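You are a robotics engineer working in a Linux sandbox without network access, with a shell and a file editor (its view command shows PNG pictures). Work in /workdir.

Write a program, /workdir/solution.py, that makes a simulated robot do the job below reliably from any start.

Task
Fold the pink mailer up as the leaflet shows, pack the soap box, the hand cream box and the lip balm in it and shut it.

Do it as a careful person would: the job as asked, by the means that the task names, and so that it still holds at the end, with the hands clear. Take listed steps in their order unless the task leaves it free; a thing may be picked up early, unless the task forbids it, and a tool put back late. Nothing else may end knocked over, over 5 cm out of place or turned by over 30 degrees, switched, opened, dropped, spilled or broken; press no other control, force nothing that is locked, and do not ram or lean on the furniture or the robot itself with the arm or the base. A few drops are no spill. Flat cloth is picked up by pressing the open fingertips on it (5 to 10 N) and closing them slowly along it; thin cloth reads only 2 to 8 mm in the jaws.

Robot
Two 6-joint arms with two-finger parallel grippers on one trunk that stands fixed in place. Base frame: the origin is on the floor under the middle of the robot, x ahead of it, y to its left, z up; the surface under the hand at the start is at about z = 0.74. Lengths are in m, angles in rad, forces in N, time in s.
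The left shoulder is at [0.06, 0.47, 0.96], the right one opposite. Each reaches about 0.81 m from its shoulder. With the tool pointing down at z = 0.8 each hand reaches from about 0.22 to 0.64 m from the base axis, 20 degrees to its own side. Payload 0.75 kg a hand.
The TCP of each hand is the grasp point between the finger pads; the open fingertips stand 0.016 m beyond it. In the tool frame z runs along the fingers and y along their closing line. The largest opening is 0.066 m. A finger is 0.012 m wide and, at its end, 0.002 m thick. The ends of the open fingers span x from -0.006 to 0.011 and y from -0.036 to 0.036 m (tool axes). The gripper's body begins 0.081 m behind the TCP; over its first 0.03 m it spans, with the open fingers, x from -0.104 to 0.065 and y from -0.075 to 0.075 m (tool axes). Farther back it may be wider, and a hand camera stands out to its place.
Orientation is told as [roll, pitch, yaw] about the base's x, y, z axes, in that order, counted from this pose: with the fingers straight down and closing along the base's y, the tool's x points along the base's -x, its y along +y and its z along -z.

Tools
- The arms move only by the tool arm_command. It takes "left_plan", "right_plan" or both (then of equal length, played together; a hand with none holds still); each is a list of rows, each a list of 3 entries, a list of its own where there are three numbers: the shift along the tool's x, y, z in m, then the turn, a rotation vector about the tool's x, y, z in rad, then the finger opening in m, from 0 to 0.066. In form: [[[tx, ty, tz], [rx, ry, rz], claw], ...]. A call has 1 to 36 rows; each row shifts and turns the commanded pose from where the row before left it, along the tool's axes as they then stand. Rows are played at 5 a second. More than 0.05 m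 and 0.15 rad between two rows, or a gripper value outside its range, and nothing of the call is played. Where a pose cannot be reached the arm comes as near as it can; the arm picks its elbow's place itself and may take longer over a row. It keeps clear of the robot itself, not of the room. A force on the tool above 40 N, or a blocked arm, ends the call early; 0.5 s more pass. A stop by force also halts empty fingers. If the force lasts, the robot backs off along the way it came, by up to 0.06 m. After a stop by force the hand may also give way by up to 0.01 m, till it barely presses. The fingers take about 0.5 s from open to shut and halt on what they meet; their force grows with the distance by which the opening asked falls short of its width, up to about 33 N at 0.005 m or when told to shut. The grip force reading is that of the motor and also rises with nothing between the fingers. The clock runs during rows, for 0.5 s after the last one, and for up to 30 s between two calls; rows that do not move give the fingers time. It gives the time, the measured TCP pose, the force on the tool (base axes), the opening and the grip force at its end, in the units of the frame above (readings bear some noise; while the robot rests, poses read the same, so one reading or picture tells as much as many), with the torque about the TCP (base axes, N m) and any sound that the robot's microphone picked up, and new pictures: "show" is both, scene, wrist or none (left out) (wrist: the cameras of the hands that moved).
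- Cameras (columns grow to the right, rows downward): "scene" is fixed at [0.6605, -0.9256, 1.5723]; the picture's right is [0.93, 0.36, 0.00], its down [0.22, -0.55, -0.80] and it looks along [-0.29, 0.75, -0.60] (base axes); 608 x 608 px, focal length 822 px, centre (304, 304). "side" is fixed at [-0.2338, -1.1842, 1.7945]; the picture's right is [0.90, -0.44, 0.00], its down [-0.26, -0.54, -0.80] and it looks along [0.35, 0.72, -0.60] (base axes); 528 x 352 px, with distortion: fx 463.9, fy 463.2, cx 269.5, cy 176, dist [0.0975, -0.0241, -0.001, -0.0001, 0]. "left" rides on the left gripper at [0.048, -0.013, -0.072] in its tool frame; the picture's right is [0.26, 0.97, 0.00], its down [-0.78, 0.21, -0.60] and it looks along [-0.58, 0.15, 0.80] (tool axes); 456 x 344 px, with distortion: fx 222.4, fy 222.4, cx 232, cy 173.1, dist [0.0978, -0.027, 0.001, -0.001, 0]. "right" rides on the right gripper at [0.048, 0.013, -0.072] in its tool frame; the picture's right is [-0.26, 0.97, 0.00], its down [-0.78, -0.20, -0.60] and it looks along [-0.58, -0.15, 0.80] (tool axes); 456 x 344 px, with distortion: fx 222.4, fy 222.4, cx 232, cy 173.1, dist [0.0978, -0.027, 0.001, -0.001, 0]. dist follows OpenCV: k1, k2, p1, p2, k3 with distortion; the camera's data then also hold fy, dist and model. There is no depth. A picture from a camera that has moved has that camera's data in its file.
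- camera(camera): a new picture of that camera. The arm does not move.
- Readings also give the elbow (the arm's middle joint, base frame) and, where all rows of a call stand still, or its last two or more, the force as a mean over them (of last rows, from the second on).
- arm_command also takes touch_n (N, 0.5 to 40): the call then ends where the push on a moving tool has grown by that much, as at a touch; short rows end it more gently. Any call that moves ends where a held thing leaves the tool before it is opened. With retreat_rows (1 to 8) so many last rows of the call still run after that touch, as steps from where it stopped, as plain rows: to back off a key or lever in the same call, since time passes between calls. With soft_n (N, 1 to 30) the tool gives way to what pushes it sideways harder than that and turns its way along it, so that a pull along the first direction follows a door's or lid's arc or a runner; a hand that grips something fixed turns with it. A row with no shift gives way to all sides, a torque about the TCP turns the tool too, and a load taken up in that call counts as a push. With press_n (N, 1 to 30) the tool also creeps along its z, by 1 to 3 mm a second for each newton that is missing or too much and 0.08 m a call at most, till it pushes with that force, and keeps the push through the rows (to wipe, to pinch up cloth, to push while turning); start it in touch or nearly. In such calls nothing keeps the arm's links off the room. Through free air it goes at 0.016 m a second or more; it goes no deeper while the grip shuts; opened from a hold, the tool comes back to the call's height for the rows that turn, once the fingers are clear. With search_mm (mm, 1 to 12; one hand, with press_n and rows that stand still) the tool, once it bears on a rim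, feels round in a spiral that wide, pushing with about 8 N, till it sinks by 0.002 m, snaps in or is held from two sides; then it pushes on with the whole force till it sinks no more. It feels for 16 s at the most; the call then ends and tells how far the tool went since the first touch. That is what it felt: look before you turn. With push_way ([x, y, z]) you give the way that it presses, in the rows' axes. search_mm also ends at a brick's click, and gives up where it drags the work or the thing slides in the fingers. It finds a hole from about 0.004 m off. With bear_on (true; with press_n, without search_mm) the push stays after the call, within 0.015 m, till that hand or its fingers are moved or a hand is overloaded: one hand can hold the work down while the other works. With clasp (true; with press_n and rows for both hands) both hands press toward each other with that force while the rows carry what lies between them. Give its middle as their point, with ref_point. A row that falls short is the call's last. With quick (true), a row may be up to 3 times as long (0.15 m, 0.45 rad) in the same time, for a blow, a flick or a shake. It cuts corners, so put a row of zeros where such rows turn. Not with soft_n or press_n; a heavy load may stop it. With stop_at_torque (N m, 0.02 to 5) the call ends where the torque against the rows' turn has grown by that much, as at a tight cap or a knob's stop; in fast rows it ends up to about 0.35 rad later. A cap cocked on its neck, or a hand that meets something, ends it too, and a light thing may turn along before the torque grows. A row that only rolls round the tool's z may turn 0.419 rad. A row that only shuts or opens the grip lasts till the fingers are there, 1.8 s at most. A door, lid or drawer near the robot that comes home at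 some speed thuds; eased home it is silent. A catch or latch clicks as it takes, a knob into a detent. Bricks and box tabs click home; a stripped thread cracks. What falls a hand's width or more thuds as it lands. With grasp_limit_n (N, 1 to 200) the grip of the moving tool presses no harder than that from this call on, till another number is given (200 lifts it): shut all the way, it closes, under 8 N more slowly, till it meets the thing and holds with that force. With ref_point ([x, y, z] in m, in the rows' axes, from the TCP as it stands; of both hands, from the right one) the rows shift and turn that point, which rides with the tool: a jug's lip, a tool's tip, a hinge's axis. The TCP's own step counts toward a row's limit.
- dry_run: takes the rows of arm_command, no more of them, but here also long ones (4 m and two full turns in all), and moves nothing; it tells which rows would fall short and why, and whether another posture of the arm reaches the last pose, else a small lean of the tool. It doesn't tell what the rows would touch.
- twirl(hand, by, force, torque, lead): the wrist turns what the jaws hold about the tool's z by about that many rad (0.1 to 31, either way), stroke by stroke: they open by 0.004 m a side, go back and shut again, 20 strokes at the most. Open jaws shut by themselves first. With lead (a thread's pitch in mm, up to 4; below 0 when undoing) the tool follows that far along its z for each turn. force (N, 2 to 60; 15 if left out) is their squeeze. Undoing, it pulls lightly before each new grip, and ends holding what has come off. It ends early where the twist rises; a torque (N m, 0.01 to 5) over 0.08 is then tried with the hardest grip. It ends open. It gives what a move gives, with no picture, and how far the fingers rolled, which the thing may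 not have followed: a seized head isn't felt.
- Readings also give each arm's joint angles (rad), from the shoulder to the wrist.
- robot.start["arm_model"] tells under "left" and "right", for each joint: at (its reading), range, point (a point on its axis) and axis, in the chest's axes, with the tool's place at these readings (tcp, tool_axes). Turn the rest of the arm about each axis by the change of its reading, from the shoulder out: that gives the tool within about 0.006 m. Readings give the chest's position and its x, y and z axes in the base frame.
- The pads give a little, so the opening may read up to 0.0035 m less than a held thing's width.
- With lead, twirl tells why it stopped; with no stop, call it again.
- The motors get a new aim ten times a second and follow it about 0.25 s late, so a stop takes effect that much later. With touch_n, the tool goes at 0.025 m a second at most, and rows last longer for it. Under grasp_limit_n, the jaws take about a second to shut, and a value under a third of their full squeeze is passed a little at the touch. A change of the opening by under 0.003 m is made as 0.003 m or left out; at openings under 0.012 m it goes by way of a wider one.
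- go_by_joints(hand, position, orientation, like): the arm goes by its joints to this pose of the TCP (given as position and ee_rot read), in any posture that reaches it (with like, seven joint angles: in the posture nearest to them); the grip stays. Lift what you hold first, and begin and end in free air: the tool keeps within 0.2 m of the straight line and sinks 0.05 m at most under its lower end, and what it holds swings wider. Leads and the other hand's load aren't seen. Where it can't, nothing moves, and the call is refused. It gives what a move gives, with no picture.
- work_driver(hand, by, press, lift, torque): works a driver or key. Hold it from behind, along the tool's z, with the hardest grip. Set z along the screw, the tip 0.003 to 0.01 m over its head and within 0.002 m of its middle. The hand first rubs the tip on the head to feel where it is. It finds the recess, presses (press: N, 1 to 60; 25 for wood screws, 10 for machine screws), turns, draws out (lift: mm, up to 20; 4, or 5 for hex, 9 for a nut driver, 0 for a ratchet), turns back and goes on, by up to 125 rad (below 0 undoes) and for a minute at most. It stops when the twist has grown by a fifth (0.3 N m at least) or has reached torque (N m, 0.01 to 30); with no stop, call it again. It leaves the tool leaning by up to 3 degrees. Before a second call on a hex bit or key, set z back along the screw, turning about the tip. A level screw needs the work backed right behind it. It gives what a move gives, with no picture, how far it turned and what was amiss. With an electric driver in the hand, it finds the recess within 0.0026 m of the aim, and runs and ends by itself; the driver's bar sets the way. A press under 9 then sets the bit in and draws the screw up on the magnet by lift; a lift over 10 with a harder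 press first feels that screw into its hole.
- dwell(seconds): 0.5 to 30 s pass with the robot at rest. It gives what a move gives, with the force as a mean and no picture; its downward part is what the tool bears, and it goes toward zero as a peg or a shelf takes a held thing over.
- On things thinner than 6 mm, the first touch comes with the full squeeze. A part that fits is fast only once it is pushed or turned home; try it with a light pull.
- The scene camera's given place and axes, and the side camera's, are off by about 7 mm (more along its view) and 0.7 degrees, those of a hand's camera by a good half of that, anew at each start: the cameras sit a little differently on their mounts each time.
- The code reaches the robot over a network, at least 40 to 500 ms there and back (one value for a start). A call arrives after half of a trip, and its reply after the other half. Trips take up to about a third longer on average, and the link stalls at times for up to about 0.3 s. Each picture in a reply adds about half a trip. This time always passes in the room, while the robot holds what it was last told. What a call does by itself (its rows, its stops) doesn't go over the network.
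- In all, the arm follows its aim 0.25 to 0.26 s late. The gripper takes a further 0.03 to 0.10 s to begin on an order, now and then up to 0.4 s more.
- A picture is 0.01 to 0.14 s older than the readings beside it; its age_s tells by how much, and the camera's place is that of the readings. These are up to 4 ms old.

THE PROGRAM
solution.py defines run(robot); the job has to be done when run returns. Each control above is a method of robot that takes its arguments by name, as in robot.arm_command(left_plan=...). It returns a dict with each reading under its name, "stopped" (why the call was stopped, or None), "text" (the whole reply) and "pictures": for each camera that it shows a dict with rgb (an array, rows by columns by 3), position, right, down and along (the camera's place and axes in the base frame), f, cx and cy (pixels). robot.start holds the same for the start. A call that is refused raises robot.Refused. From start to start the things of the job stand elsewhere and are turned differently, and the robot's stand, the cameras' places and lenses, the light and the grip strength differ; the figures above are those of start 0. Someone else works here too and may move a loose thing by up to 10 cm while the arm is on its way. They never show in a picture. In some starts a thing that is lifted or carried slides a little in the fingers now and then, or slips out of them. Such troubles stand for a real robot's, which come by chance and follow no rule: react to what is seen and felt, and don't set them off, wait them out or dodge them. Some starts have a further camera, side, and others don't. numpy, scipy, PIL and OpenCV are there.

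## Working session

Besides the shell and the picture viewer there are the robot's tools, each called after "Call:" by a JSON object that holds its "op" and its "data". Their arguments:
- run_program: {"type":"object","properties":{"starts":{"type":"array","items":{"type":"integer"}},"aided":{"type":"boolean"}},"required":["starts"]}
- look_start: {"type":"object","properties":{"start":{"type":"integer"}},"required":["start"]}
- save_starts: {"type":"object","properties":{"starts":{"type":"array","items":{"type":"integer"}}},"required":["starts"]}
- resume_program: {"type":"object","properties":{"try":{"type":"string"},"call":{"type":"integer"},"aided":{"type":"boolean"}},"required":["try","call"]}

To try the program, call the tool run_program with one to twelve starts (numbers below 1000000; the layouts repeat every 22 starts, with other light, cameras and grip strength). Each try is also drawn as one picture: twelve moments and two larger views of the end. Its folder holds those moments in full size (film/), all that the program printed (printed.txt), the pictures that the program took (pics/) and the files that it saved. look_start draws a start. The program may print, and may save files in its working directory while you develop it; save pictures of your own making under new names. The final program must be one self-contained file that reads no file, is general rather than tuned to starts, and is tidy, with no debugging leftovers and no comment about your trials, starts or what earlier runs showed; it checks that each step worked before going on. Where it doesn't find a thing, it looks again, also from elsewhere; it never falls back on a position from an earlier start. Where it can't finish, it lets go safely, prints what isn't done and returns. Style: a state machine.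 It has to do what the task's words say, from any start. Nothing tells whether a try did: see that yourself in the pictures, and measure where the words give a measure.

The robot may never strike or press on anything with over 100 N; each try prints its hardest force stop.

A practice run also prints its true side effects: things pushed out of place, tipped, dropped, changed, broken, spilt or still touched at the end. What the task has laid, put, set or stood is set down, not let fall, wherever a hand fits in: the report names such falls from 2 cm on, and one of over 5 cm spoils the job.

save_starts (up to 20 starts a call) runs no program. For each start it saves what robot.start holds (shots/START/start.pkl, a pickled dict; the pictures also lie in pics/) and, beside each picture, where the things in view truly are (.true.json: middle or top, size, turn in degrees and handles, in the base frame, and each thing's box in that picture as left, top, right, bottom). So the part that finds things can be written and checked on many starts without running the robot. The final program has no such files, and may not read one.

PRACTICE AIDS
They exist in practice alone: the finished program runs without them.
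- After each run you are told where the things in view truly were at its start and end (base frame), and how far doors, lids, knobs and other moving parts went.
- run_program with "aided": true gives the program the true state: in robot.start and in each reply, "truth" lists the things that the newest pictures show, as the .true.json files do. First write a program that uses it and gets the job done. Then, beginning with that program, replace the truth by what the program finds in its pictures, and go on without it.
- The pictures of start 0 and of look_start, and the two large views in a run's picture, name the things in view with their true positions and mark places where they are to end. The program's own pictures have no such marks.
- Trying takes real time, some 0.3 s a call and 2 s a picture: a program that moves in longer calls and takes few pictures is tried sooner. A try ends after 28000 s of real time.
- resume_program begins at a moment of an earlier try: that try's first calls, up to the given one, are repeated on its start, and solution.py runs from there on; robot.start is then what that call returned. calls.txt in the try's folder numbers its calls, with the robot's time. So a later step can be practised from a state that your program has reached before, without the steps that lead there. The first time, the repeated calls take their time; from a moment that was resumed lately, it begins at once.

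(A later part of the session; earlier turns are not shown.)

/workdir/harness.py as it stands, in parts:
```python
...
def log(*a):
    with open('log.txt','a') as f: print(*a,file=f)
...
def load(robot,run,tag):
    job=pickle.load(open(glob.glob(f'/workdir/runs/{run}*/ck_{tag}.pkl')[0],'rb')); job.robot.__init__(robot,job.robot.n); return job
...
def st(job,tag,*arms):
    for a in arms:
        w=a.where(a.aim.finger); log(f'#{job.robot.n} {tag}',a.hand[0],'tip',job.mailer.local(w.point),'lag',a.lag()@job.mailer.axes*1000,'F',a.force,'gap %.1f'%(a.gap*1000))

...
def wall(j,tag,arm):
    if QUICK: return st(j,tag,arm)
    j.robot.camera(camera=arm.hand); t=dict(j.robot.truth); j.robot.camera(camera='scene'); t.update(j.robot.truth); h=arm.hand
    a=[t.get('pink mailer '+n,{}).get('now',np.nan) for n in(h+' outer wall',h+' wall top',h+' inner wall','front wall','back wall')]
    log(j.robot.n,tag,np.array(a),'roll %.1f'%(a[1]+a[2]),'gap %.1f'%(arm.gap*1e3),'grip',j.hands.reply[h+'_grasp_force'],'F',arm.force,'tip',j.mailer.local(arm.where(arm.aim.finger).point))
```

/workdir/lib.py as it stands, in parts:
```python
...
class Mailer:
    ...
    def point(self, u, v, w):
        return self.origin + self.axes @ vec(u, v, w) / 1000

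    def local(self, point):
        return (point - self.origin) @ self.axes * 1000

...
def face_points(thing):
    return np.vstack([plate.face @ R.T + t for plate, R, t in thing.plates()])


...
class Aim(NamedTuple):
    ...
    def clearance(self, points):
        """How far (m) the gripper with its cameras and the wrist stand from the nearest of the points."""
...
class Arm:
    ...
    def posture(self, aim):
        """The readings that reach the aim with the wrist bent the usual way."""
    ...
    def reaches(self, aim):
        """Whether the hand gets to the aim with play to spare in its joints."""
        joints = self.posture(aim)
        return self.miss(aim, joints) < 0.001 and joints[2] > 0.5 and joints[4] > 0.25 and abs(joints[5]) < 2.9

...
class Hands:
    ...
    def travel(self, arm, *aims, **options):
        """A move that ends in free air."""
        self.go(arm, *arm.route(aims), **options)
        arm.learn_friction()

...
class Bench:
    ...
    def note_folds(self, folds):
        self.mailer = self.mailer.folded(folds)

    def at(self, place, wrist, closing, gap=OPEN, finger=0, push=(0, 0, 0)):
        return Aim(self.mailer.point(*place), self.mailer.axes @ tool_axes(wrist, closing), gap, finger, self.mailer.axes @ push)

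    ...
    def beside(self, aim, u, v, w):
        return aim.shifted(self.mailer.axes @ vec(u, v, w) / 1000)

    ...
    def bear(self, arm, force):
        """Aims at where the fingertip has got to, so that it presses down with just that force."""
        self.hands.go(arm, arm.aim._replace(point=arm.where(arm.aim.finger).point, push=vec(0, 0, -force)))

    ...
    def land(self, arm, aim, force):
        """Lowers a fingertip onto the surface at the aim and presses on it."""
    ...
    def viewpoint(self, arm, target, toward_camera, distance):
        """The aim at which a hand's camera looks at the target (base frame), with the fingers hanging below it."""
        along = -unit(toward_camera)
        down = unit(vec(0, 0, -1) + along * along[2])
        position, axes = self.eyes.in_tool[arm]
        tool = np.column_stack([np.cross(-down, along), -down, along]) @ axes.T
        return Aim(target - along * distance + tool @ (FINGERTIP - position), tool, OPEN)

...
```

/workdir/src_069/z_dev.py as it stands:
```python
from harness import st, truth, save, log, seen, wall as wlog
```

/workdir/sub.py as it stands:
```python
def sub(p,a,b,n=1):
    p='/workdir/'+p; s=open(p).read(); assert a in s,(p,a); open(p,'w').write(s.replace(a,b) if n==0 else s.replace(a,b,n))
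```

```bash
cd /workdir && ls runs | tail -15; cat runs/065*/log.txt | grep -v "^   land" | cut -c1-220 | head -50; cat src/b_model.py
```

```text
060_start3
060_start7
060_start8
061_start9
062_start9
063_start9
064_start9
065_start9
066_start9
067_start9
068_start9
069_start9
070_start16
070_start18
070_start7
  #326 SEEN 0.398 0.000 -2 share 0.90 n 1007 err -4 -4 0| front 92/88 back 69/69 lid -4/-4 L.front ear 97/? L.back ear 92/? L.outer 16/? L.wing 10/? R.front ear 107/88 R.back ear 87/80 R.outer 17/14 R.top 0/6
330 raised [82.1 23.1  5.4 88.3 68.8] roll 28.5 gap 0.0 grip 16.3 F [-1.1  2.3 -0.6] tip [ 9.1 98.4 93.5]
333 raised [86.4 64.5 21.  88.3 68.8] roll 85.5 gap 48.1 grip 0.7 F [-1.7  1.9  4.1] tip [ 3.  64.5 75.3]
#337 ear pinched r tip [ 36.4 -97.2  48.7] lag [ 0.1 -0.2 -0.7] F [-1.6  0.   0.5] gap 2.2
#338 upright r tip [ 19.  -95.6  35.1] lag [ 2.5 -1.8  2.8] F [ 2.4  2.6 13. ] gap 2.2
  #340 T: ([0.403, 0.002, 0.741], -2, 0) L.top 68, R.back ear 86, L.inner 20, R.front ear 88, R.outer 14, L.outer 85, L.front ear 89, L.back ear 89, R.top 6, L.lid wing -2, R.lid wing 1, R.inner 1
343 rolled [85.4 75.  55.   nan  nan] roll 130.0 gap 45.6 grip 0.8 F [-2.9 -1.5  5.8] tip [  8.  113.7  51.2]
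  #344 STOP stopped in row 7 (left hand): the held thing left the tool; the commanded pose is now the  [-0.3, 0.3, 0.8] [0.2, -0.4, 0.7]
  #345 STOP stopped in row 2 (left hand): the held thing left the tool; the commanded pose is now the  [-0.7, -0.3, 1.3] [1.1, 1.8, 0.3]
  #346 STOP stopped in row 3 (left hand): the held thing left the tool; the commanded pose is now the  [0.1, 1.4, 1.9] [0.6, -0.7, -0.7]
349 rolled [90.3 82.8 78.7  nan  nan] roll 161.5 gap 19.7 grip 2.2 F [-2.3  4.4  4.4] tip [17.7 96.  37.9]
   insist [ 3.5 -0.1  0.4] [-1.6  1.9  2.8]
   insist [ 2.4 -0.1  1.3] [-3.8  2.2  1.8]
353 low [90.4 82.5 77.6  nan 91.3] roll 160.1 gap 27.5 grip 1.0 F [-3.8  2.2  1.8] tip [38.7 94.9 19.5]
== checkpoint lowleft call 353 t=582.9
356 shut [ 89.9  71.5 108.6   nan   nan] roll 180.1 gap 8.9 grip 21.3 F [ 1.1 -4.5 -1.2] tip [39.6 91.2 20.1]
  #357 ! heard: click, click
359 slid [89.7 80.5 99.9  nan 91.2] roll 180.4 gap 9.5 grip 5.8 F [ 1.  -1.8 19. ] tip [37.9 92.1  8.7]
362 pressed [89.7 88.3 92.1  nan 91.2] roll 180.4 gap 9.7 grip 6.4 F [ 6.5 -1.8 28.6] tip [38.1 93.3  7.7]
  #372 SEEN 0.403 -0.001 -5 share 0.79 n 1028 err -3 -2 -0| front 88/? back 91/? lid -5/-5 L.front ear 90/90 L.back ear 90/? L.outer 90/90 L.top 90/87 L.inner 90/92 L.wing 10/9 R.front ear 107/88 R.back ear 87/83 R.outer
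== checkpoint wallleft call 372 t=605.2
  #385 SEEN 0.404 -0.000 -5 share 0.80 n 659 err -2 -1 0| front 88/88 back 91/91 lid -5/-5 L.front ear 90/90 L.back ear 90/90 L.outer 90/90 L.top 90/87 L.inner 90/92 L.wing 10/9 R.front ear 107/? R.back ear 87/? R.outer 
391 raised [80.9 25.7  7.3 88.  89.7] roll 33.0 gap 0.0 grip 15.2 F [-1.1 -2.   0.6] tip [  7.6 -98.9  94. ]
394 raised [85.2 76.6 13.7 88.   nan] roll 90.3 gap 48.1 grip 0.0 F [-1.4 -1.4  3.1] tip [  0.7 -66.   74.5]
404 rolled [85.8 76.3 55.5 88.1  nan] roll 131.8 gap 45.1 grip 0.8 F [-1.3  1.9  4.2] tip [   6.2 -114.3   51.2]
407 rolled [90.4 99.1 58.9  nan 89.7] roll 158.0 gap 21.3 grip 3.6 F [-2.6 -2.6  5.5] tip [ 14.5 -96.7  39.8]
   insist [ 3.1 -0.3  0.2] [-0.9 -2.2  2.7]
   insist [ 3.  -0.3 -0.4] [-2.9 -1.4  2.3]
   insist [ 1.9 -0.2  0.3] [-4.9 -2.7  3.8]
412 low [90.1 98.8 60.6  nan 89.7] roll 159.4 gap 27.8 grip 2.7 F [-4.9 -2.7  3.8] tip [ 39.2 -94.3  20.5]
== checkpoint lowright call 412 t=662.6
415 shut [ 89.9  72.7 107.5   nan  89.7] roll 180.2 gap 8.6 grip 21.2 F [-1.1  2.6 -0.7] tip [ 37.6 -90.6  22.7]
  #416 ! heard: click, click
418 slid [89.6 85.4 95.   nan 89.7] roll 180.4 gap 9.2 grip 5.3 F [ 0.3  2.7 17.5] tip [ 34.8 -90.2   9.1]
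421 pressed [89.7 89.2 91.2  nan 89.7] roll 180.4 gap 9.2 grip 5.7 F [ 4.4  2.  30.5] tip [ 34.6 -90.4   8.1]
  #431 SEEN 0.409 0.001 -3 share 0.71 n 832 err -1 -2 0| front 88/? back 91/? lid -6/? L.front ear 90/90 L.back ear 90/? L.outer 90/90 L.top 90/88 L.inner 90/91 L.wing 10/9 R.front ear 90/90 R.back ear 90/90 R.outer 90/9
== checkpoint wallright call 431 t=684.3
# ---------------------------------------------------------------- shapes
# Mailer frame: origin on the table under the middle of the base, u toward the
# lid, v to the left, w up. Outlines and places in this frame are in mm.

CARD = 3.0
HALF_DEPTH, HALF_WIDTH, HEIGHT = 56.5, 98.3, 63.0


class Plate:
    """A prism: its outline, points along the rims of both faces with the rims' directions, and points all over it (m)."""

    def __init__(self, outline, thickness):
        self.outline = np.array([(u, v, 0) for u, v in outline]) / 1000
        self.half = vec(0, 0, thickness / 2000)
        points, ways = [], []
        for a, b in zip(self.outline, np.roll(self.outline, -1, axis=0)):
            count = max(1, round(np.linalg.norm(b - a) / 0.004))
            points += [a + (b - a) * (i + 0.5) / count for i in range(count)]
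            ways += [unit(b - a)] * count
        self.rim, self.ways = np.vstack([points + self.half, points - self.half]), np.vstack([ways, ways])
        contour = self.outline[:, :2].astype(np.float32)
        u, v = (np.arange(low + 0.003, high, 0.012) for low, high in zip(contour.min(0), contour.max(0)))
        self.face = np.array([(a, b, 0) for a in u for b in v if cv2.pointPolygonTest(contour, (a, b), False) > 0])


def mirrored(half):
    return half + [(u, -v) for u, v in half[::-1]]


def make_panels():
    """name: (parent, point on the hinge, hinge axis, plate), all on the flat blank"""
    panels = {
        'base': (None, (0, 0), (1, 0), mirrored([(-56.5, 98.3), (56.5, 98.3)])),
        'front': ('base', (-56.5, 0), (0, 1), mirrored([(-109, 3), (-112, 8), (-119, 10), (-119, 95), (-56.5, 95)])),
        'back': ('base', (56.5, 0), (0, -1), mirrored([(56.5, 95), (119.4, 95)])),
        'lid': ('back', (119.4, 0), (0, -1), mirrored([(119.4, 87.5), (229.1, 87.5)])),
        'tuck': ('lid', (229.1, 0), (0, -1), mirrored([(229.1, 86), (266, 86), (273, 84.6), (279, 80.7),
                                                      (283, 75), (284.5, 68)])),
    }
    ear = [(60, 95), (60, 142), (63, 145), (103, 145), (116, 122), (118, 95)]
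    sides = {
        'front ear': ('front', 95, [(-u, v) for u, v in ear]),
        'back ear': ('back', 95, ear),
        'outer': ('base', 98.3, [(-56.5, 98.3), (-56.5, 161.3), (56.5, 161.3), (56.5, 98.3)]),
        'top': ('{} outer', 161.3, [(-53, 161.3), (-53, 168.3), (53, 168.3), (53, 161.3)]),
        'inner': ('{} top', 168.3, [(-53, 168.3), (-50.5, 229), (-39, 229), (-38, 232), (-22, 232), (-21, 229),
                                    (21, 229), (22, 232), (38, 232), (39, 229), (50.5, 229), (53, 168.3)]),
        'wing': ('lid', 87.5, [(121, 87.5), (123, 98), (131, 111), (145, 124), (170, 140), (199, 141), (220, 87.5)]),
    }
    for hand, s in SIDE.items():
        for name, (parent, v0, outline) in sides.items():
            panels[f'{hand} {name}'] = (parent.format(hand), (0, s * v0), (s, 0), [(u, s * v) for u, v in outline])
    return {name: (parent, vec(*point, 0) / 1000, vec(*axis, 0), Plate(outline, CARD))
            for name, (parent, point, axis, outline) in panels.items()}


PANELS = make_panels()


class Mailer:
    """Where the mailer lies (x, y in m, yaw in degrees) and how far each crease is folded (degrees)."""
    name = 'mailer'

    def __init__(self, x, y, yaw, folds=None):
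        self.x, self.y, self.yaw = x, y, yaw
        self.folds = dict.fromkeys(PANELS, 0.0) | (folds or {})
        self.origin, self.axes = vec(x, y, TABLE), rz(yaw)

    def moved(self, x, y, yaw):
        return Mailer(self.x + x, self.y + y, self.yaw + yaw, self.folds)

    def folded(self, folds):
        return Mailer(self.x, self.y, self.yaw, self.folds | folds)

    def point(self, u, v, w):
        return self.origin + self.axes @ vec(u, v, w) / 1000

    def local(self, point):
        return (point - self.origin) @ self.axes * 1000

    def frames(self):
        """For each panel (R, t), which carry its place on the flat blank into the base frame."""
        out = {'base': (self.axes, self.point(0, 0, CARD / 2))}
        for name, (parent, point, axis, _) in PANELS.items():
            if parent:
                R, t = out[parent]
                fold = turn(axis * np.radians(self.folds[name]))
                out[name] = R @ fold, t + R @ (point - fold @ point)
        return out

    def plates(self):
        return [(PANELS[name][3], R, t) for name, (R, t) in self.frames().items()]


def oblong(length, width):
    return mirrored([(-length / 2, width / 2), (length / 2, width / 2)])


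SHAPES = {'soap box': Plate(oblong(68, 44), 17), 'hand cream box': Plate(oblong(95, 28), 17),
          'lip balm': Plate([(21 * np.cos(a), 21 * np.sin(a)) for a in np.radians(range(0, 360, 15))], 16)}


class Item(NamedTuple):
    """One of the things to pack; its first axis runs along its length."""
    name: str
    centre: np.ndarray
    axes: np.ndarray

    @classmethod
    def lying(cls, name, x, y, yaw, floor=0.0):
        return cls(name, vec(x, y, TABLE + floor + SHAPES[name].half[2]), rz(yaw))

    @property
    def round(self):
        return len(SHAPES[self.name].outline) > 4

    @property
    def width(self):
        return np.ptp(SHAPES[self.name].outline[:, 1])

    @property
    def yaw(self):
        return np.degrees(np.arctan2(self.axes[1, 0], self.axes[0, 0]))

    def plates(self):
        return [(SHAPES[self.name], self.axes, self.centre)]


def rim_points(thing):
    return np.vstack([plate.rim @ R.T + t for plate, R, t in thing.plates()])


def face_points(thing):
    return np.vstack([plate.face @ R.T + t for plate, R, t in thing.plates()])
```

```bash
cd /workdir && cat src/z_dev.py build.py; cat > solution.py <<'E'
import sys; sys.path.insert(0,'/workdir')
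from harness import *
from lib import *
def run(robot):
    j=load(robot,'070_start16',737)
    try:
        a=j.left
        j.note_folds({'left outer':90,'left top':70,'left inner':110,'back':91})
        aim=j.at((0,92.0,68),(-0.3,0.05,1),(0,1,0),0)
        aim=j.at((0,92.0,68),(-0.2,0.05,1),(1,0,0),0)
        j.hands.travel(a,j.beside(aim,0,0,60))
        j.land(a,aim,8); wall(j,'p8',a)
        for f in 16,24,30,34:
            j.bear(a,f); wall(j,f'p{f}',a)
        j.bear(a,5); wall(j,'p5',a)
    except Exception:
        import traceback; log(traceback.format_exc())
E
python build.py
```

```text
from harness import st, truth, save, log, seen, seen_items, wall as wlog
import glob,sys
parts=[open(f).read().rstrip('\n') for f in sorted(glob.glob('/workdir/src/[a-z]_*.py'))]
open('/workdir/lib.py','w').write('\n\n\n'.join(parts)+'\n')
```

Call:
{"op": "resume_program", "data": {"try": "070_start16", "call": 737, "aided": true}}

```text
start 16: the program ran to its end; ended at 1322 s after 23 calls; force stops 0; side effects: giveaway left roll is still touched; picture: runs/071_start16/film.png
truly, at the start (base frame, m): pink mailer middle [0.362, 0.064, 0.741], turned -126.0 degrees; soap box middle [0.346, -0.317, 0.748], turned -17.0 degrees; pink mailer inside top [0.365, 0.062, 0.743], turned -126.0 degrees; hand cream box middle [0.367, -0.205, 0.748], turned -19.0 degrees; lip balm middle [0.583, 0.257, 0.748], turned -178.0 degrees; pink mailer front wall middle [0.291, 0.116, 0.741], turned to 0.0 degrees (shut 90.0, open 0.0); pink mailer left front ear middle [0.363, 0.212, 0.741], turned to -0.0 degrees (shut 90.0, open 0.0); pink mailer left outer wall middle [0.439, 0.169, 0.741], turned to -0.0 degrees (shut 90.0, open 0.0); pink mailer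 right back ear middle [0.362, -0.084, 0.741], turned to 0.0 degrees (shut 90.0, open 0.0); pink mailer left wall top middle [0.459, 0.197, 0.741], turned to 0.0 degrees (shut 90.0, open 0.0); pink mailer right wall top middle [0.265, -0.069, 0.741], turned to 0.0 degrees (shut 90.0, open 0.0); pink mailer right inner wall middle [0.245, -0.097, 0.741], turned to 0.0 degrees (shut 90.0, open 0.0); pink mailer right outer wall middle [0.286, -0.041, 0.741], turned to -0.0 degrees (shut 90.0, open 0.0); pink mailer right lid wing middle [0.438, -0.128, 0.741], turned to 0.0 degrees (shut 90.0, open 0.0); pink mailer right front ear middle [0.222, 0.018, 0.741], turned to -0.0 degrees (shut 90.0, open 0.0); pink mailer back wall middle [0.433, 0.012, 0.741], turned to -0.0 degrees (shut 90.0, open 0.0)
truly, at the end (base frame, m): pink mailer middle [0.404, 0.023, 0.741], turned -90.0 degrees; soap box middle [0.346, -0.317, 0.748], turned -17.0 degrees; pink mailer inside top [0.408, 0.023, 0.743], turned -90.0 degrees; hand cream box middle [0.511, -0.299, 0.748], turned -18.0 degrees; lip balm middle [0.588, 0.284, 0.748], turned -178.0 degrees; pink mailer left wall top middle [0.404, 0.118, 0.806], turned to 70.2 degrees (shut 90.0, open 0.0); pink mailer left inner wall middle [0.404, 0.115, 0.776], turned to 108.8 degrees (shut 90.0, open 0.0); pink mailer left outer wall middle [0.404, 0.122, 0.773], turned to 89.8 degrees (shut 90.0, open 0.0); pink mailer left front ear middle [0.371, 0.118, 0.773], turned to 89.5 degrees (shut 90.0, open 0.0); pink mailer left back ear middle [0.435, 0.118, 0.771], turned to 89.5 degrees (shut 90.0, open 0.0); pink mailer left lid wing middle [0.464, 0.133, 0.86], turned to 10.0 degrees (shut 90.0, open 0.0); pink mailer front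 wall middle [0.346, 0.023, 0.773], turned to 86.9 degrees (shut 90.0, open 0.0); pink mailer lid middle [0.468, 0.023, 0.859], turned to -10.2 degrees (shut 90.0, open 0.0); pink mailer back wall middle [0.46, 0.023, 0.773], turned to 91.3 degrees (shut 90.0, open 0.0); pink mailer right lid wing middle [0.467, -0.087, 0.859], turned to 1.0 degrees (shut 90.0, open 0.0); pink mailer tuck flap middle [0.48, 0.023, 0.941], turned to 0.0 degrees (shut 90.0, open 0.0)
truly, parts that move: pink mailer front wall turns from 90 (shut) to 0 (open) degrees: 0 at the start, 0 to 145.9 on the way, 86.9 at the end; pink mailer left front ear turns from 90 (shut) to 0 (open) degrees: -0 at the start, -21.9 to 145.1 on the way, 89.5 at the end; pink mailer left outer wall turns from 90 (shut) to 0 (open) degrees: -0 at the start, -3.8 to 90 on the way, 89.8 at the end; pink mailer right back ear turns from 90 (shut) to 0 (open) degrees: 0 at the start, -1.1 to 136.8 on the way, 83.3 at the end; pink mailer left wall top turns from 90 (shut) to 0 (open) degrees: 0 at the start, -0.2 to 72.5 on the way, 70.2 at the end; pink mailer right wall top turns from 90 (shut) to 0 (open) degrees: 0 at the start, 0 to 11.4 on the way, 3.6 at the end; pink mailer right inner wall turns from 90 (shut) to 0 (open) degrees: 0 at the start, 0 to 15.3 on the way, 7.1 at the end; pink mailer right outer wall turns from 90 (shut) to 0 (open) degrees: -0 at the start, -0 to 41 on the way, 13.1 at the end
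```

```bash
cd /workdir; cat runs/071*/log.txt | cut -c1-200; ls runs/071*/pics | tail -4; ls runs/070_start16/pics | awk -F_ '$1>=700 && $1<=712'; grep -n "" runs/070_start16/calls.txt | sed -n 700,712p | cut -c1-200
```

```text
   land 5 [ 1.3  0.7 -5.1] [-3.6  2.7 10.3]
745 p8 [ 89.8  69.9 109.   86.9  91.3] roll 178.9 gap 0.0 grip 19.6 F [ 0.7 -1.  12.7] tip [-0.8 91.1 68.2]
748 p16 [ 89.8  70.8 108.2  86.9  91.3] roll 179.0 gap 0.0 grip 19.7 F [ 2.  -0.6 18.1] tip [-0.8 91.1 68.2]
751 p24 [ 89.7  71.7 107.3  86.9  91.3] roll 179.0 gap 0.0 grip 19.9 F [ 2.8 -1.3 26.3] tip [-1.1 91.4 68.1]
754 p30 [ 89.7  72.1 107.   86.9  91.3] roll 179.1 gap 0.0 grip 19.3 F [ 2.7 -0.7 27.7] tip [-1.1 91.4 68.1]
757 p34 [ 89.7  72.5 106.6  86.9  91.3] roll 179.1 gap 0.0 grip 19.3 F [ 2.5 -1.6 34.2] tip [-1.4 91.4 67.6]
760 p5 [ 89.8  70.3 108.7  86.9  91.3] roll 179.0 gap 0.0 grip 19.5 F [-1.4  1.3  0.4] tip [-1.4 90.9 68.6]
819_left.json
819_left.png
820_scene.json
820_scene.png
700:700 1262.3 s arm_command
701:701 1263.7 s arm_command
702:702 1263.9 s camera
703:703 1264.1 s camera
704:704 1265.8 s arm_command
705:705 1267.6 s arm_command
706:706 1268.7 s arm_command
707:707 1268.9 s camera
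708:708 1269.1 s camera
709:709 1270.8 s arm_command
710:710 1273.1 s arm_command
711:711 1274.4 s arm_command
712:712 1275.4 s arm_commandls: cannot access 'runs/070_start16/pics': No such file or directory
```

```bash
cd /workdir && cat > solution.py <<'E'
import sys; sys.path.insert(0,'/workdir')
from harness import *
from lib import *
def aims(j):
    j.note_folds({'left outer':90,'left top':70,'left inner':110,'back':91,'lid':-10})
    return j.at((18,93.5,68),(-0.3,1.1,1),(0,-1,0),0), j.at((-22,90.5,68),(-0.6,-1.1,1),(0,-1,0),0)
def run(robot):
    j=load(robot,'070_start16',737)
    try:
        a,b=j.arms
        A,B=aims(j)
        j.hands.travel(b,j.viewpoint(b,j.mailer.point(0,88,5),j.mailer.axes@(-0.15,-0.75,1),0.13)); j.robot.camera(camera='right')
        j.hands.travel(b,j.beside(b.aim,0,-30,80))
        j.hands.travel(a,j.beside(A,0,20,60))
        j.land(a,A,8); wall(j,'p8',a)
        j.hands.travel(b,j.beside(B,0,-60,70),j.beside(B,0,-10,20))
        j.land(b,B,8); wall(j,'q8',a); st(j,'q',b)
        for f in 16,22,27,32:
            for arm in a,b:
                j.bear(arm,f); wall(j,f'{arm.hand}{f}',a); st(j,'',b)
        for arm in a,b: j.bear(arm,3)
        wall(j,'p3',a)
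    except Exception:
        import traceback; log(traceback.format_exc()[-300:])
E
python - <<'E'
import pickle,glob
from solution import *
j=pickle.load(open('runs/070_start16/ck_737.pkl','rb'))
A,B=aims(j)
pts=face_points(j.mailer); pts=pts[np.abs(j.mailer.local(pts)[:,1]-95)>8]
for arm,aim in zip(j.arms+(j.right,),(A,B,j.viewpoint(j.right,j.mailer.point(0,88,5),j.mailer.axes@(-0.15,-0.75,1),0.13))): print(arm.reaches(aim),np.degrees(arm.posture(aim)),aim.clearance(pts), j.mailer.local(aim.point))
E
```

```text
True [ 31.1  28.5 116.5 100.5  30.5 115.1] 0.0034675984527278714 [18.  93.5 68. ]
False [ 61.2  45.5  82.8 121.9  -2.4 110.8] 0.0 [-22.   90.5  68. ]
False [ 58.1  67.1  28.7   2.4  70.  -33. ] 0.0 [-5.6 57.4 21. ]
```

```bash
cd /workdir && cat > t20.py <<'E'
import pickle,glob
from solution import *
def hand_points(aim):
    out=[]
    fingers=[(x0,x1,aim.gap*500,aim.gap*500+t,z0,z1) for x0,x1,t,z0,z1 in FINGER]
    for x0,x1,y0,y1,z0,z1 in BODY+fingers:
        g=np.array(list(product(np.linspace(x0,x1,5),np.r_[np.linspace(y0,y1,5),-np.linspace(y0,y1,5)],np.linspace(z0,z1,4))))/1000
        out.append(g@aim.axes.T+aim.tcp)
    return np.vstack(out)
if __name__=='__main__':
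  j=pickle.load(open('runs/070_start16/ck_737.pkl','rb'))
  A,B=aims(j)
  pts=face_points(j.mailer); pts=pts[np.abs(j.mailer.local(pts)[:,1]-95)>8]
  for ua,wa in ((25,(-0.3,1.1,1)),(25,(-0.35,1.4,1)),(25,(-0.2,1.7,1))):
    A=j.at((ua,93.5,68),wa,(0,-1,0),0); print(ua,wa,j.left.reaches(A),A.clearance(pts))
    for wu,wv,cl in product((-0.3,-0.6,-0.9),(0,-0.2,-0.4,-0.6),((0,1,0),(0,-1,0),(1,0,0),(-1,0,0))):
        B=j.at((-28,91.5,68),(wu,wv,1),cl,0)
        c=B.clearance(hand_points(A)),B.clearance(pts)
        if min(c)>0.006 and j.right.reaches(B): print('   ',wu,wv,cl,np.array(c)*1000,np.degrees(j.right.posture(B)))
E
python t20.py
```

```text
25 (-0.3, 1.1, 1) True 0.0020828994585967223
    -0.3 -0.6 (-1, 0, 0) [11.7 16.5] [ 61.1  49.7  63.4   3.6  31.6 -23.6]
    -0.6 -0.4 (-1, 0, 0) [ 8.8 14.1] [ 67.6  53.1  57.5 -27.3  41.1   2.6]
    -0.6 -0.6 (0, -1, 0) [13.6  8.8] [ 66.   48.2  70.4 -29.9  25.3 -95.2]
    -0.6 -0.6 (-1, 0, 0) [14.6 13.3] [ 65.8  48.7  68.4 -28.2  26.5   8.2]
    -0.9 -0.4 (0, 1, 0) [14.6 13.5] [ 70.6  53.6  60.6 -46.4  41.9  96.2]
    -0.9 -0.4 (1, 0, 0) [9.7 8. ] [  70.8   53.    62.8  -47.8   41.  -157.5]
    -0.9 -0.4 (-1, 0, 0) [11.8 11.5] [ 71.1  54.4  59.4 -46.2  42.6  20.4]
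    -0.9 -0.6 (0, 1, 0) [17.2 11.5] [ 69.1  49.7  70.3 -53.5  29.9 103.4]
    -0.9 -0.6 (-1, 0, 0) [17.1 10. ] [ 69.5  50.2  69.3 -53.2  30.5  33.4]
25 (-0.35, 1.4, 1) True 0.005552890409570355
    -0.3 -0.4 (-1, 0, 0) [11.7 17.7] [ 62.9  55.   50.3  -4.3  47.3 -18.7]
    -0.3 -0.6 (0, 1, 0) [10.9 18.5] [60.5 49.5 63.9  4.2 31.3 56.9]
    -0.3 -0.6 (0, -1, 0) [11.6 11.9] [  61.3   48.9   65.6    3.4   30.1 -121.8]
    -0.3 -0.6 (1, 0, 0) [ 8.5 15.1] [ 60.7  48.7  66.1   4.1  29.7 155.6]
    -0.3 -0.6 (-1, 0, 0) [12.9 16.5] [ 61.1  49.7  63.4   3.6  31.6 -23.6]
    -0.6 -0.4 (0, -1, 0) [13.1  9.6] [ 67.7  52.3  60.  -28.4  39.7 -96.9]
    -0.6 -0.4 (-1, 0, 0) [14.8 14.1] [ 67.6  53.1  57.5 -27.3  41.1   2.6]
    -0.6 -0.6 (0, 1, 0) [12.1 15.1] [ 65.3  48.3  69.2 -28.   25.9  82.3]
    -0.6 -0.6 (0, -1, 0) [18.1  8.8] [ 66.   48.2  70.4 -29.9  25.3 -95.2]
    -0.6 -0.6 (-1, 0, 0) [16.8 13.3] [ 65.8  48.7  68.4 -28.2  26.5   8.2]
    -0.9 -0.2 (0, 1, 0) [14.1 14.5] [ 72.   60.4  46.1 -41.8  56.4  89.9]
    -0.9 -0.2 (-1, 0, 0) [ 7.7 12.7] [ 72.4  61.6  44.1 -41.6  57.3   7.1]
    -0.9 -0.4 (0, 1, 0) [17.1 13.5] [ 70.6  53.6  60.6 -46.4  41.9  96.2]
    -0.9 -0.4 (0, -1, 0) [10.8  7.4] [ 71.2  53.8  61.6 -47.5  41.6 -82.1]
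    -0.9 -0.4 (-1, 0, 0) [16.4 11.5] [ 71.1  54.4  59.4 -46.2  42.6  20.4]
    -0.9 -0.6 (0, 1, 0) [18.8 11.5] [ 69.1  49.7  70.3 -53.5  29.9 103.4]
    -0.9 -0.6 (-1, 0, 0) [18.6 10. ] [ 69.5  50.2  69.3 -53.2  30.5  33.4]
25 (-0.2, 1.7, 1) True 0.004416669420183671
    -0.3 -0.4 (0, -1, 0) [ 6.3 13.1] [  63.1   53.7   53.4   -4.6   45.4 -114.3]
    -0.3 -0.4 (1, 0, 0) [ 6.5 16.7] [ 62.5  53.3  54.3  -4.2  44.9 161.1]
    -0.3 -0.4 (-1, 0, 0) [15.8 17.7] [ 62.9  55.   50.3  -4.3  47.3 -18.7]
    -0.3 -0.6 (0, 1, 0) [17.1 18.5] [60.5 49.5 63.9  4.2 31.3 56.9]
    -0.3 -0.6 (0, -1, 0) [17.6 11.9] [  61.3   48.9   65.6    3.4   30.1 -121.8]
    -0.3 -0.6 (1, 0, 0) [21.2 15.1] [ 60.7  48.7  66.1   4.1  29.7 155.6]
    -0.3 -0.6 (-1, 0, 0) [17.5 16.5] [ 61.1  49.7  63.4   3.6  31.6 -23.6]
    -0.6 -0.2 (0, 1, 0) [12.  16.9] [ 68.7  60.6  41.  -26.5  58.5  78.7]
    -0.6 -0.2 (0, -1, 0) [12.1 10.2] [ 69.4  60.1  43.  -27.2  57.5 -99.8]
    -0.6 -0.2 (-1, 0, 0) [14.8 15.4] [ 69.2  61.8  39.  -26.5  59.5  -5.5]
    -0.6 -0.4 (0, 1, 0) [16.8 16.5] [ 67.1  52.5  58.6 -27.2  40.4  81.3]
    -0.6 -0.4 (0, -1, 0) [24.5  9.6] [ 67.7  52.3  60.  -28.4  39.7 -96.9]
    -0.6 -0.4 (-1, 0, 0) [19.7 14.1] [ 67.6  53.1  57.5 -27.3  41.1   2.6]
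    -0.6 -0.6 (0, 1, 0) [20.6 15.1] [ 65.3  48.3  69.2 -28.   25.9  82.3]
    -0.6 -0.6 (0, -1, 0) [25.9  8.8] [ 66.   48.2  70.4 -29.9  25.3 -95.2]
    -0.6 -0.6 (-1, 0, 0) [21.2 13.3] [ 65.8  48.7  68.4 -28.2  26.5   8.2]
    -0.9 -0.2 (0, 1, 0) [20.1 14.5] [ 72.   60.4  46.1 -41.8  56.4  89.9]
    -0.9 -0.2 (0, -1, 0) [12.   7.5] [ 72.6  60.3  47.3 -42.5  55.9 -88.6]
    -0.9 -0.2 (-1, 0, 0) [20.2 12.7] [ 72.4  61.6  44.1 -41.6  57.3   7.1]
    -0.9 -0.4 (0, 1, 0) [22.5 13.5] [ 70.6  53.6  60.6 -46.4  41.9  96.2]
    -0.9 -0.4 (0, -1, 0) [23.4  7.4] [ 71.2  53.8  61.6 -47.5  41.6 -82.1]
    -0.9 -0.4 (1, 0, 0) [20.  8.] [  70.8   53.    62.8  -47.8   41.  -157.5]
    -0.9 -0.4 (-1, 0, 0) [23.4 11.5] [ 71.1  54.4  59.4 -46.2  42.6  20.4]
    -0.9 -0.6 (0, 1, 0) [24.  11.5] [ 69.1  49.7  70.3 -53.5  29.9 103.4]
    -0.9 -0.6 (-1, 0, 0) [24.2 10. ] [ 69.5  50.2  69.3 -53.2  30.5  33.4]
```

```bash
cd /workdir && python - <<'E'
from sub import sub
sub('solution.py',"return j.at((18,93.5,68),(-0.3,1.1,1),(0,-1,0),0), j.at((-22,90.5,68),(-0.6,-1.1,1),(0,-1,0),0)","return j.at((22,91,67),(-0.35,1.2,1),(-1,0,0),0), j.at((-25,92.5,68),(-0.6,-0.4,1),(-1,0,0),0)")
sub('solution.py',"j.mailer.axes@(-0.15,-0.75,1),0.13)","j.mailer.axes@(-0.35,-0.75,1),0.2)")
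E
python - <<'E'
from t20 import *
j=pickle.load(open('runs/070_start16/ck_737.pkl','rb'))
A,B=aims(j)
pts=face_points(j.mailer); pts=pts[np.abs(j.mailer.local(pts)[:,1]-95)>8]
for arm,aim in zip(j.arms+(j.right,j.left),(A,B,j.viewpoint(j.right,j.mailer.point(0,88,5),j.mailer.axes@(-0.35,-0.75,1),0.2),j.at((22,91,67),(-0.35,1.2,1),(1,0,0),0))): print(arm.reaches(aim),np.degrees(arm.posture(aim)),aim.clearance(pts), j.mailer.local(aim.point),B.clearance(hand_points(aim)))
E
```

```text
True [ 30.2  30.2 116.4 106.5  32.6  31.4] 0.010549464024597808 [22. 91. 67.] 0.013376055758860335
True [ 67.3  53.6  56.5 -26.9  41.4   2. ] 0.016408929318105576 [-25.   92.5  68. ] 0.0
True [ 58.2  60.1  35.1   2.4  80.4 -19.2] 0.014731729205106882 [-31.9  18.7  73.7] 0.0
True [  30.8   29.5  115.8  105.2   31.9 -146.4] 0.008407649728962241 [22. 91. 67.] 0.012409507661563539
```

Call:
{"op": "resume_program", "data": {"try": "070_start16", "call": 737, "aided": true}}

```text
start 16: the program ran to its end; ended at 1339 s after 32 calls; force stops 1, the hardest at 48 N; side effects: giveaway left roll is still touched; picture: runs/072_start16/film.png
truly, at the start (base frame, m): pink mailer middle [0.362, 0.064, 0.741], turned -126.0 degrees; soap box middle [0.346, -0.317, 0.748], turned -17.0 degrees; pink mailer inside top [0.365, 0.062, 0.743], turned -126.0 degrees; hand cream box middle [0.367, -0.205, 0.748], turned -19.0 degrees; lip balm middle [0.583, 0.257, 0.748], turned -178.0 degrees; pink mailer front wall middle [0.291, 0.116, 0.741], turned to 0.0 degrees (shut 90.0, open 0.0); pink mailer left front ear middle [0.363, 0.212, 0.741], turned to -0.0 degrees (shut 90.0, open 0.0); pink mailer left outer wall middle [0.439, 0.169, 0.741], turned to -0.0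 degrees (shut 90.0, open 0.0); pink mailer right back ear middle [0.362, -0.084, 0.741], turned to 0.0 degrees (shut 90.0, open 0.0); pink mailer left wall top middle [0.459, 0.197, 0.741], turned to 0.0 degrees (shut 90.0, open 0.0); pink mailer right wall top middle [0.265, -0.069, 0.741], turned to 0.0 degrees (shut 90.0, open 0.0); pink mailer right inner wall middle [0.245, -0.097, 0.741], turned to 0.0 degrees (shut 90.0, open 0.0); pink mailer right outer wall middle [0.286, -0.041, 0.741], turned to -0.0 degrees (shut 90.0, open 0.0); pink mailer right lid wing middle [0.438, -0.128, 0.741], turned to 0.0 degrees (shut 90.0, open 0.0); pink mailer right front ear middle [0.222, 0.018, 0.741], turned to -0.0 degrees (shut 90.0, open 0.0); pink mailer back wall middle [0.433, 0.012, 0.741], turned to -0.0 degrees (shut 90.0, open 0.0)
truly, at the end (base frame, m): pink mailer middle [0.404, 0.021, 0.741], turned -90.0 degrees; soap box middle [0.346, -0.317, 0.748], turned -17.0 degrees; pink mailer inside top [0.408, 0.021, 0.743], turned -90.0 degrees; hand cream box middle [0.511, -0.299, 0.748], turned -18.0 degrees; lip balm middle [0.588, 0.284, 0.748], turned -178.0 degrees; pink mailer left wall top middle [0.404, 0.118, 0.805], turned to 85.1 degrees (shut 90.0, open 0.0); pink mailer left outer wall middle [0.404, 0.12, 0.773], turned to 88.1 degrees (shut 90.0, open 0.0); pink mailer left front ear middle [0.371, 0.116, 0.773], turned to 89.3 degrees (shut 90.0, open 0.0); pink mailer left inner wall middle [0.404, 0.097, 0.78], turned to 62.6 degrees (shut 90.0, open 0.0); pink mailer front wall middle [0.346, 0.021, 0.773], turned to 86.8 degrees (shut 90.0, open 0.0); pink mailer left lid wing middle [0.476, 0.13, 0.859], turned to 12.7 degrees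 (shut 90.0, open 0.0); pink mailer back wall middle [0.463, 0.021, 0.773], turned to 84.9 degrees (shut 90.0, open 0.0); pink mailer lid middle [0.481, 0.021, 0.857], turned to -10.3 degrees (shut 90.0, open 0.0); pink mailer right front ear middle [0.37, -0.075, 0.773], turned to 86.7 degrees (shut 90.0, open 0.0); pink mailer tuck flap middle [0.503, 0.021, 0.937], turned to 0.0 degrees (shut 90.0, open 0.0); pink mailer right back ear middle [0.438, -0.078, 0.774], turned to 81.3 degrees (shut 90.0, open 0.0)
truly, parts that move: pink mailer front wall turns from 90 (shut) to 0 (open) degrees: 0 at the start, 0 to 86.9 on the way, 86.8 at the end; pink mailer left front ear turns from 90 (shut) to 0 (open) degrees: -0 at the start, -0 to 90.2 on the way, 89.3 at the end; pink mailer left outer wall turns from 90 (shut) to 0 (open) degrees: -0 at the start, -0 to 90.4 on the way, 88.1 at the end; pink mailer right back ear turns from 90 (shut) to 0 (open) degrees: 0 at the start, 0 to 83.3 on the way, 81.3 at the end; pink mailer left wall top turns from 90 (shut) to 0 (open) degrees: 0 at the start, 0 to 96 on the way, 85.1 at the end; pink mailer right wall top turns from 90 (shut) to 0 (open) degrees: 0 at the start, 0 to 3.6 on the way, 3.6 at the end; pink mailer right inner wall turns from 90 (shut) to 0 (open) degrees: 0 at the start, 0 to 7.1 on the way, 7.1 at the end; pink mailer right outer wall turns from 90 (shut) to 0 (open) degrees: -0 at the start, -0 to -0 on the way, -0 at the end
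```

```bash
cd /workdir; cat runs/072*/log.txt | cut -c1-200; ls runs/072*/pics | head -4
```

```text
   land 1 [-1.5  1.1 -3.3] [-2.8  2.5  5.5]
746 p8 [90.4 43.6 65.7 86.9 89.9] roll 109.3 gap 0.0 grip 19.8 F [-0.4  3.5  9.5] tip [23.6 92.4 65.8]
   land 1 [-2.   0.4 -5.5] [0.  0.6 0. ]
756 q8 [90.4 60.5 65.9 86.9 89.8] roll 126.4 gap 0.0 grip 19.9 F [-0.4  3.5  7.9] tip [23.5 93.  64.3]
#756 q r tip [-24.6  88.5  67.5] lag [1.6 3.5 4.9] F [0.3 2.3 6.3] gap 0.0
759 left16 [90.3 62.2 65.9 86.9 86. ] roll 128.1 gap 0.0 grip 19.8 F [0.1 0.2 1.3] tip [ 12.8 106.6  36.9]
#759  r tip [-24.6  88.3  67.4] lag [1.6 3.7 5. ] F [0.4 0.5 5.9] gap 0.0
762 right16 [90.4 94.7 65.6 86.8 85.2] roll 160.3 gap 0.0 grip 19.6 F [0.1 0.1 0.9] tip [ 12.5 106.8  35.9]
#762  r tip [-23.8  86.8  63.8] lag [-0.9  1.3  3.6] F [ 0.5  3.  15.3] gap 0.0
765 left22 [90.4 94.9 65.4 86.8 85.3] roll 160.3 gap 0.0 grip 19.7 F [ 1.3 -1.8  2.2] tip [ -6.4 120.7   3.3]
#765  r tip [-23.8  86.4  63.6] lag [-0.9  1.7  3.8] F [ 1.5  2.9 14.4] gap 0.0
768 right22 [90.3 96.  64.3 86.8 85.4] roll 160.3 gap 0.0 grip 19.8 F [ 0.7 -1.4  3.2] tip [ -6.7 120.8   3.4]
#768  r tip [-24.5  87.3  63.4] lag [ 0.6 -0.9  0.2] F [ 1.1  5.6 24.5] gap 0.0
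  #769 STOP stopped in row 2 (left hand): the force on the tool passed its limit at 48 N (the readings [-1.9, -0.6, 2.6] [-0.6, 0.7, 4.8]
: aims}, **options)
    ~~~~~~~~~^^^^^^^^^^^^^^^^^^^^^^^^
  File "/workdir/lib.py", line 756, in play
    raise Mishap(trouble)
lib.Mishap: stopped in row 2 (left hand): the force on the tool passed its limit at 48 N (the readings are from after the stop); the commanded pose is now the measured one

797_right.json
797_right.png
799_right.json
799_right.png
```

```bash
cd /workdir && ls runs/072*/pics runs/072*/film; python - <<'E'
import cv2,glob,numpy as np
f=sorted(glob.glob('runs/072*/pics/*right.png'))
print(f)
ims=[cv2.resize(cv2.imread(x),None,fx=2,fy=2,interpolation=cv2.INTER_CUBIC) for x in f[:2]]
cv2.imwrite('v/a.png',np.hstack(ims))
E
```

```text
runs/072_start16/film:
00_1307s.png
01_1322s.png
02_1322s.png
03_1332s.png
04_1333s.png
05_1333s.png
06_1335s.png
07_1335s.png
08_1336s.png
09_1338s.png
10_1338s.png
11_1339s.png

runs/072_start16/pics:
797_right.json
797_right.png
799_right.json
799_right.png
805_left.json
805_left.png
806_scene.json
806_scene.png
815_left.json
815_left.png
816_scene.json
816_scene.png
818_left.json
818_left.png
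819_scene.json
819_scene.png
821_left.json
821_left.png
822_scene.json
822_scene.png
824_left.json
824_left.png
825_scene.json
825_scene.png
827_left.json
827_left.png
828_scene.json
828_scene.png
['runs/072_start16/pics/797_right.png', 'runs/072_start16/pics/799_right.png']
```

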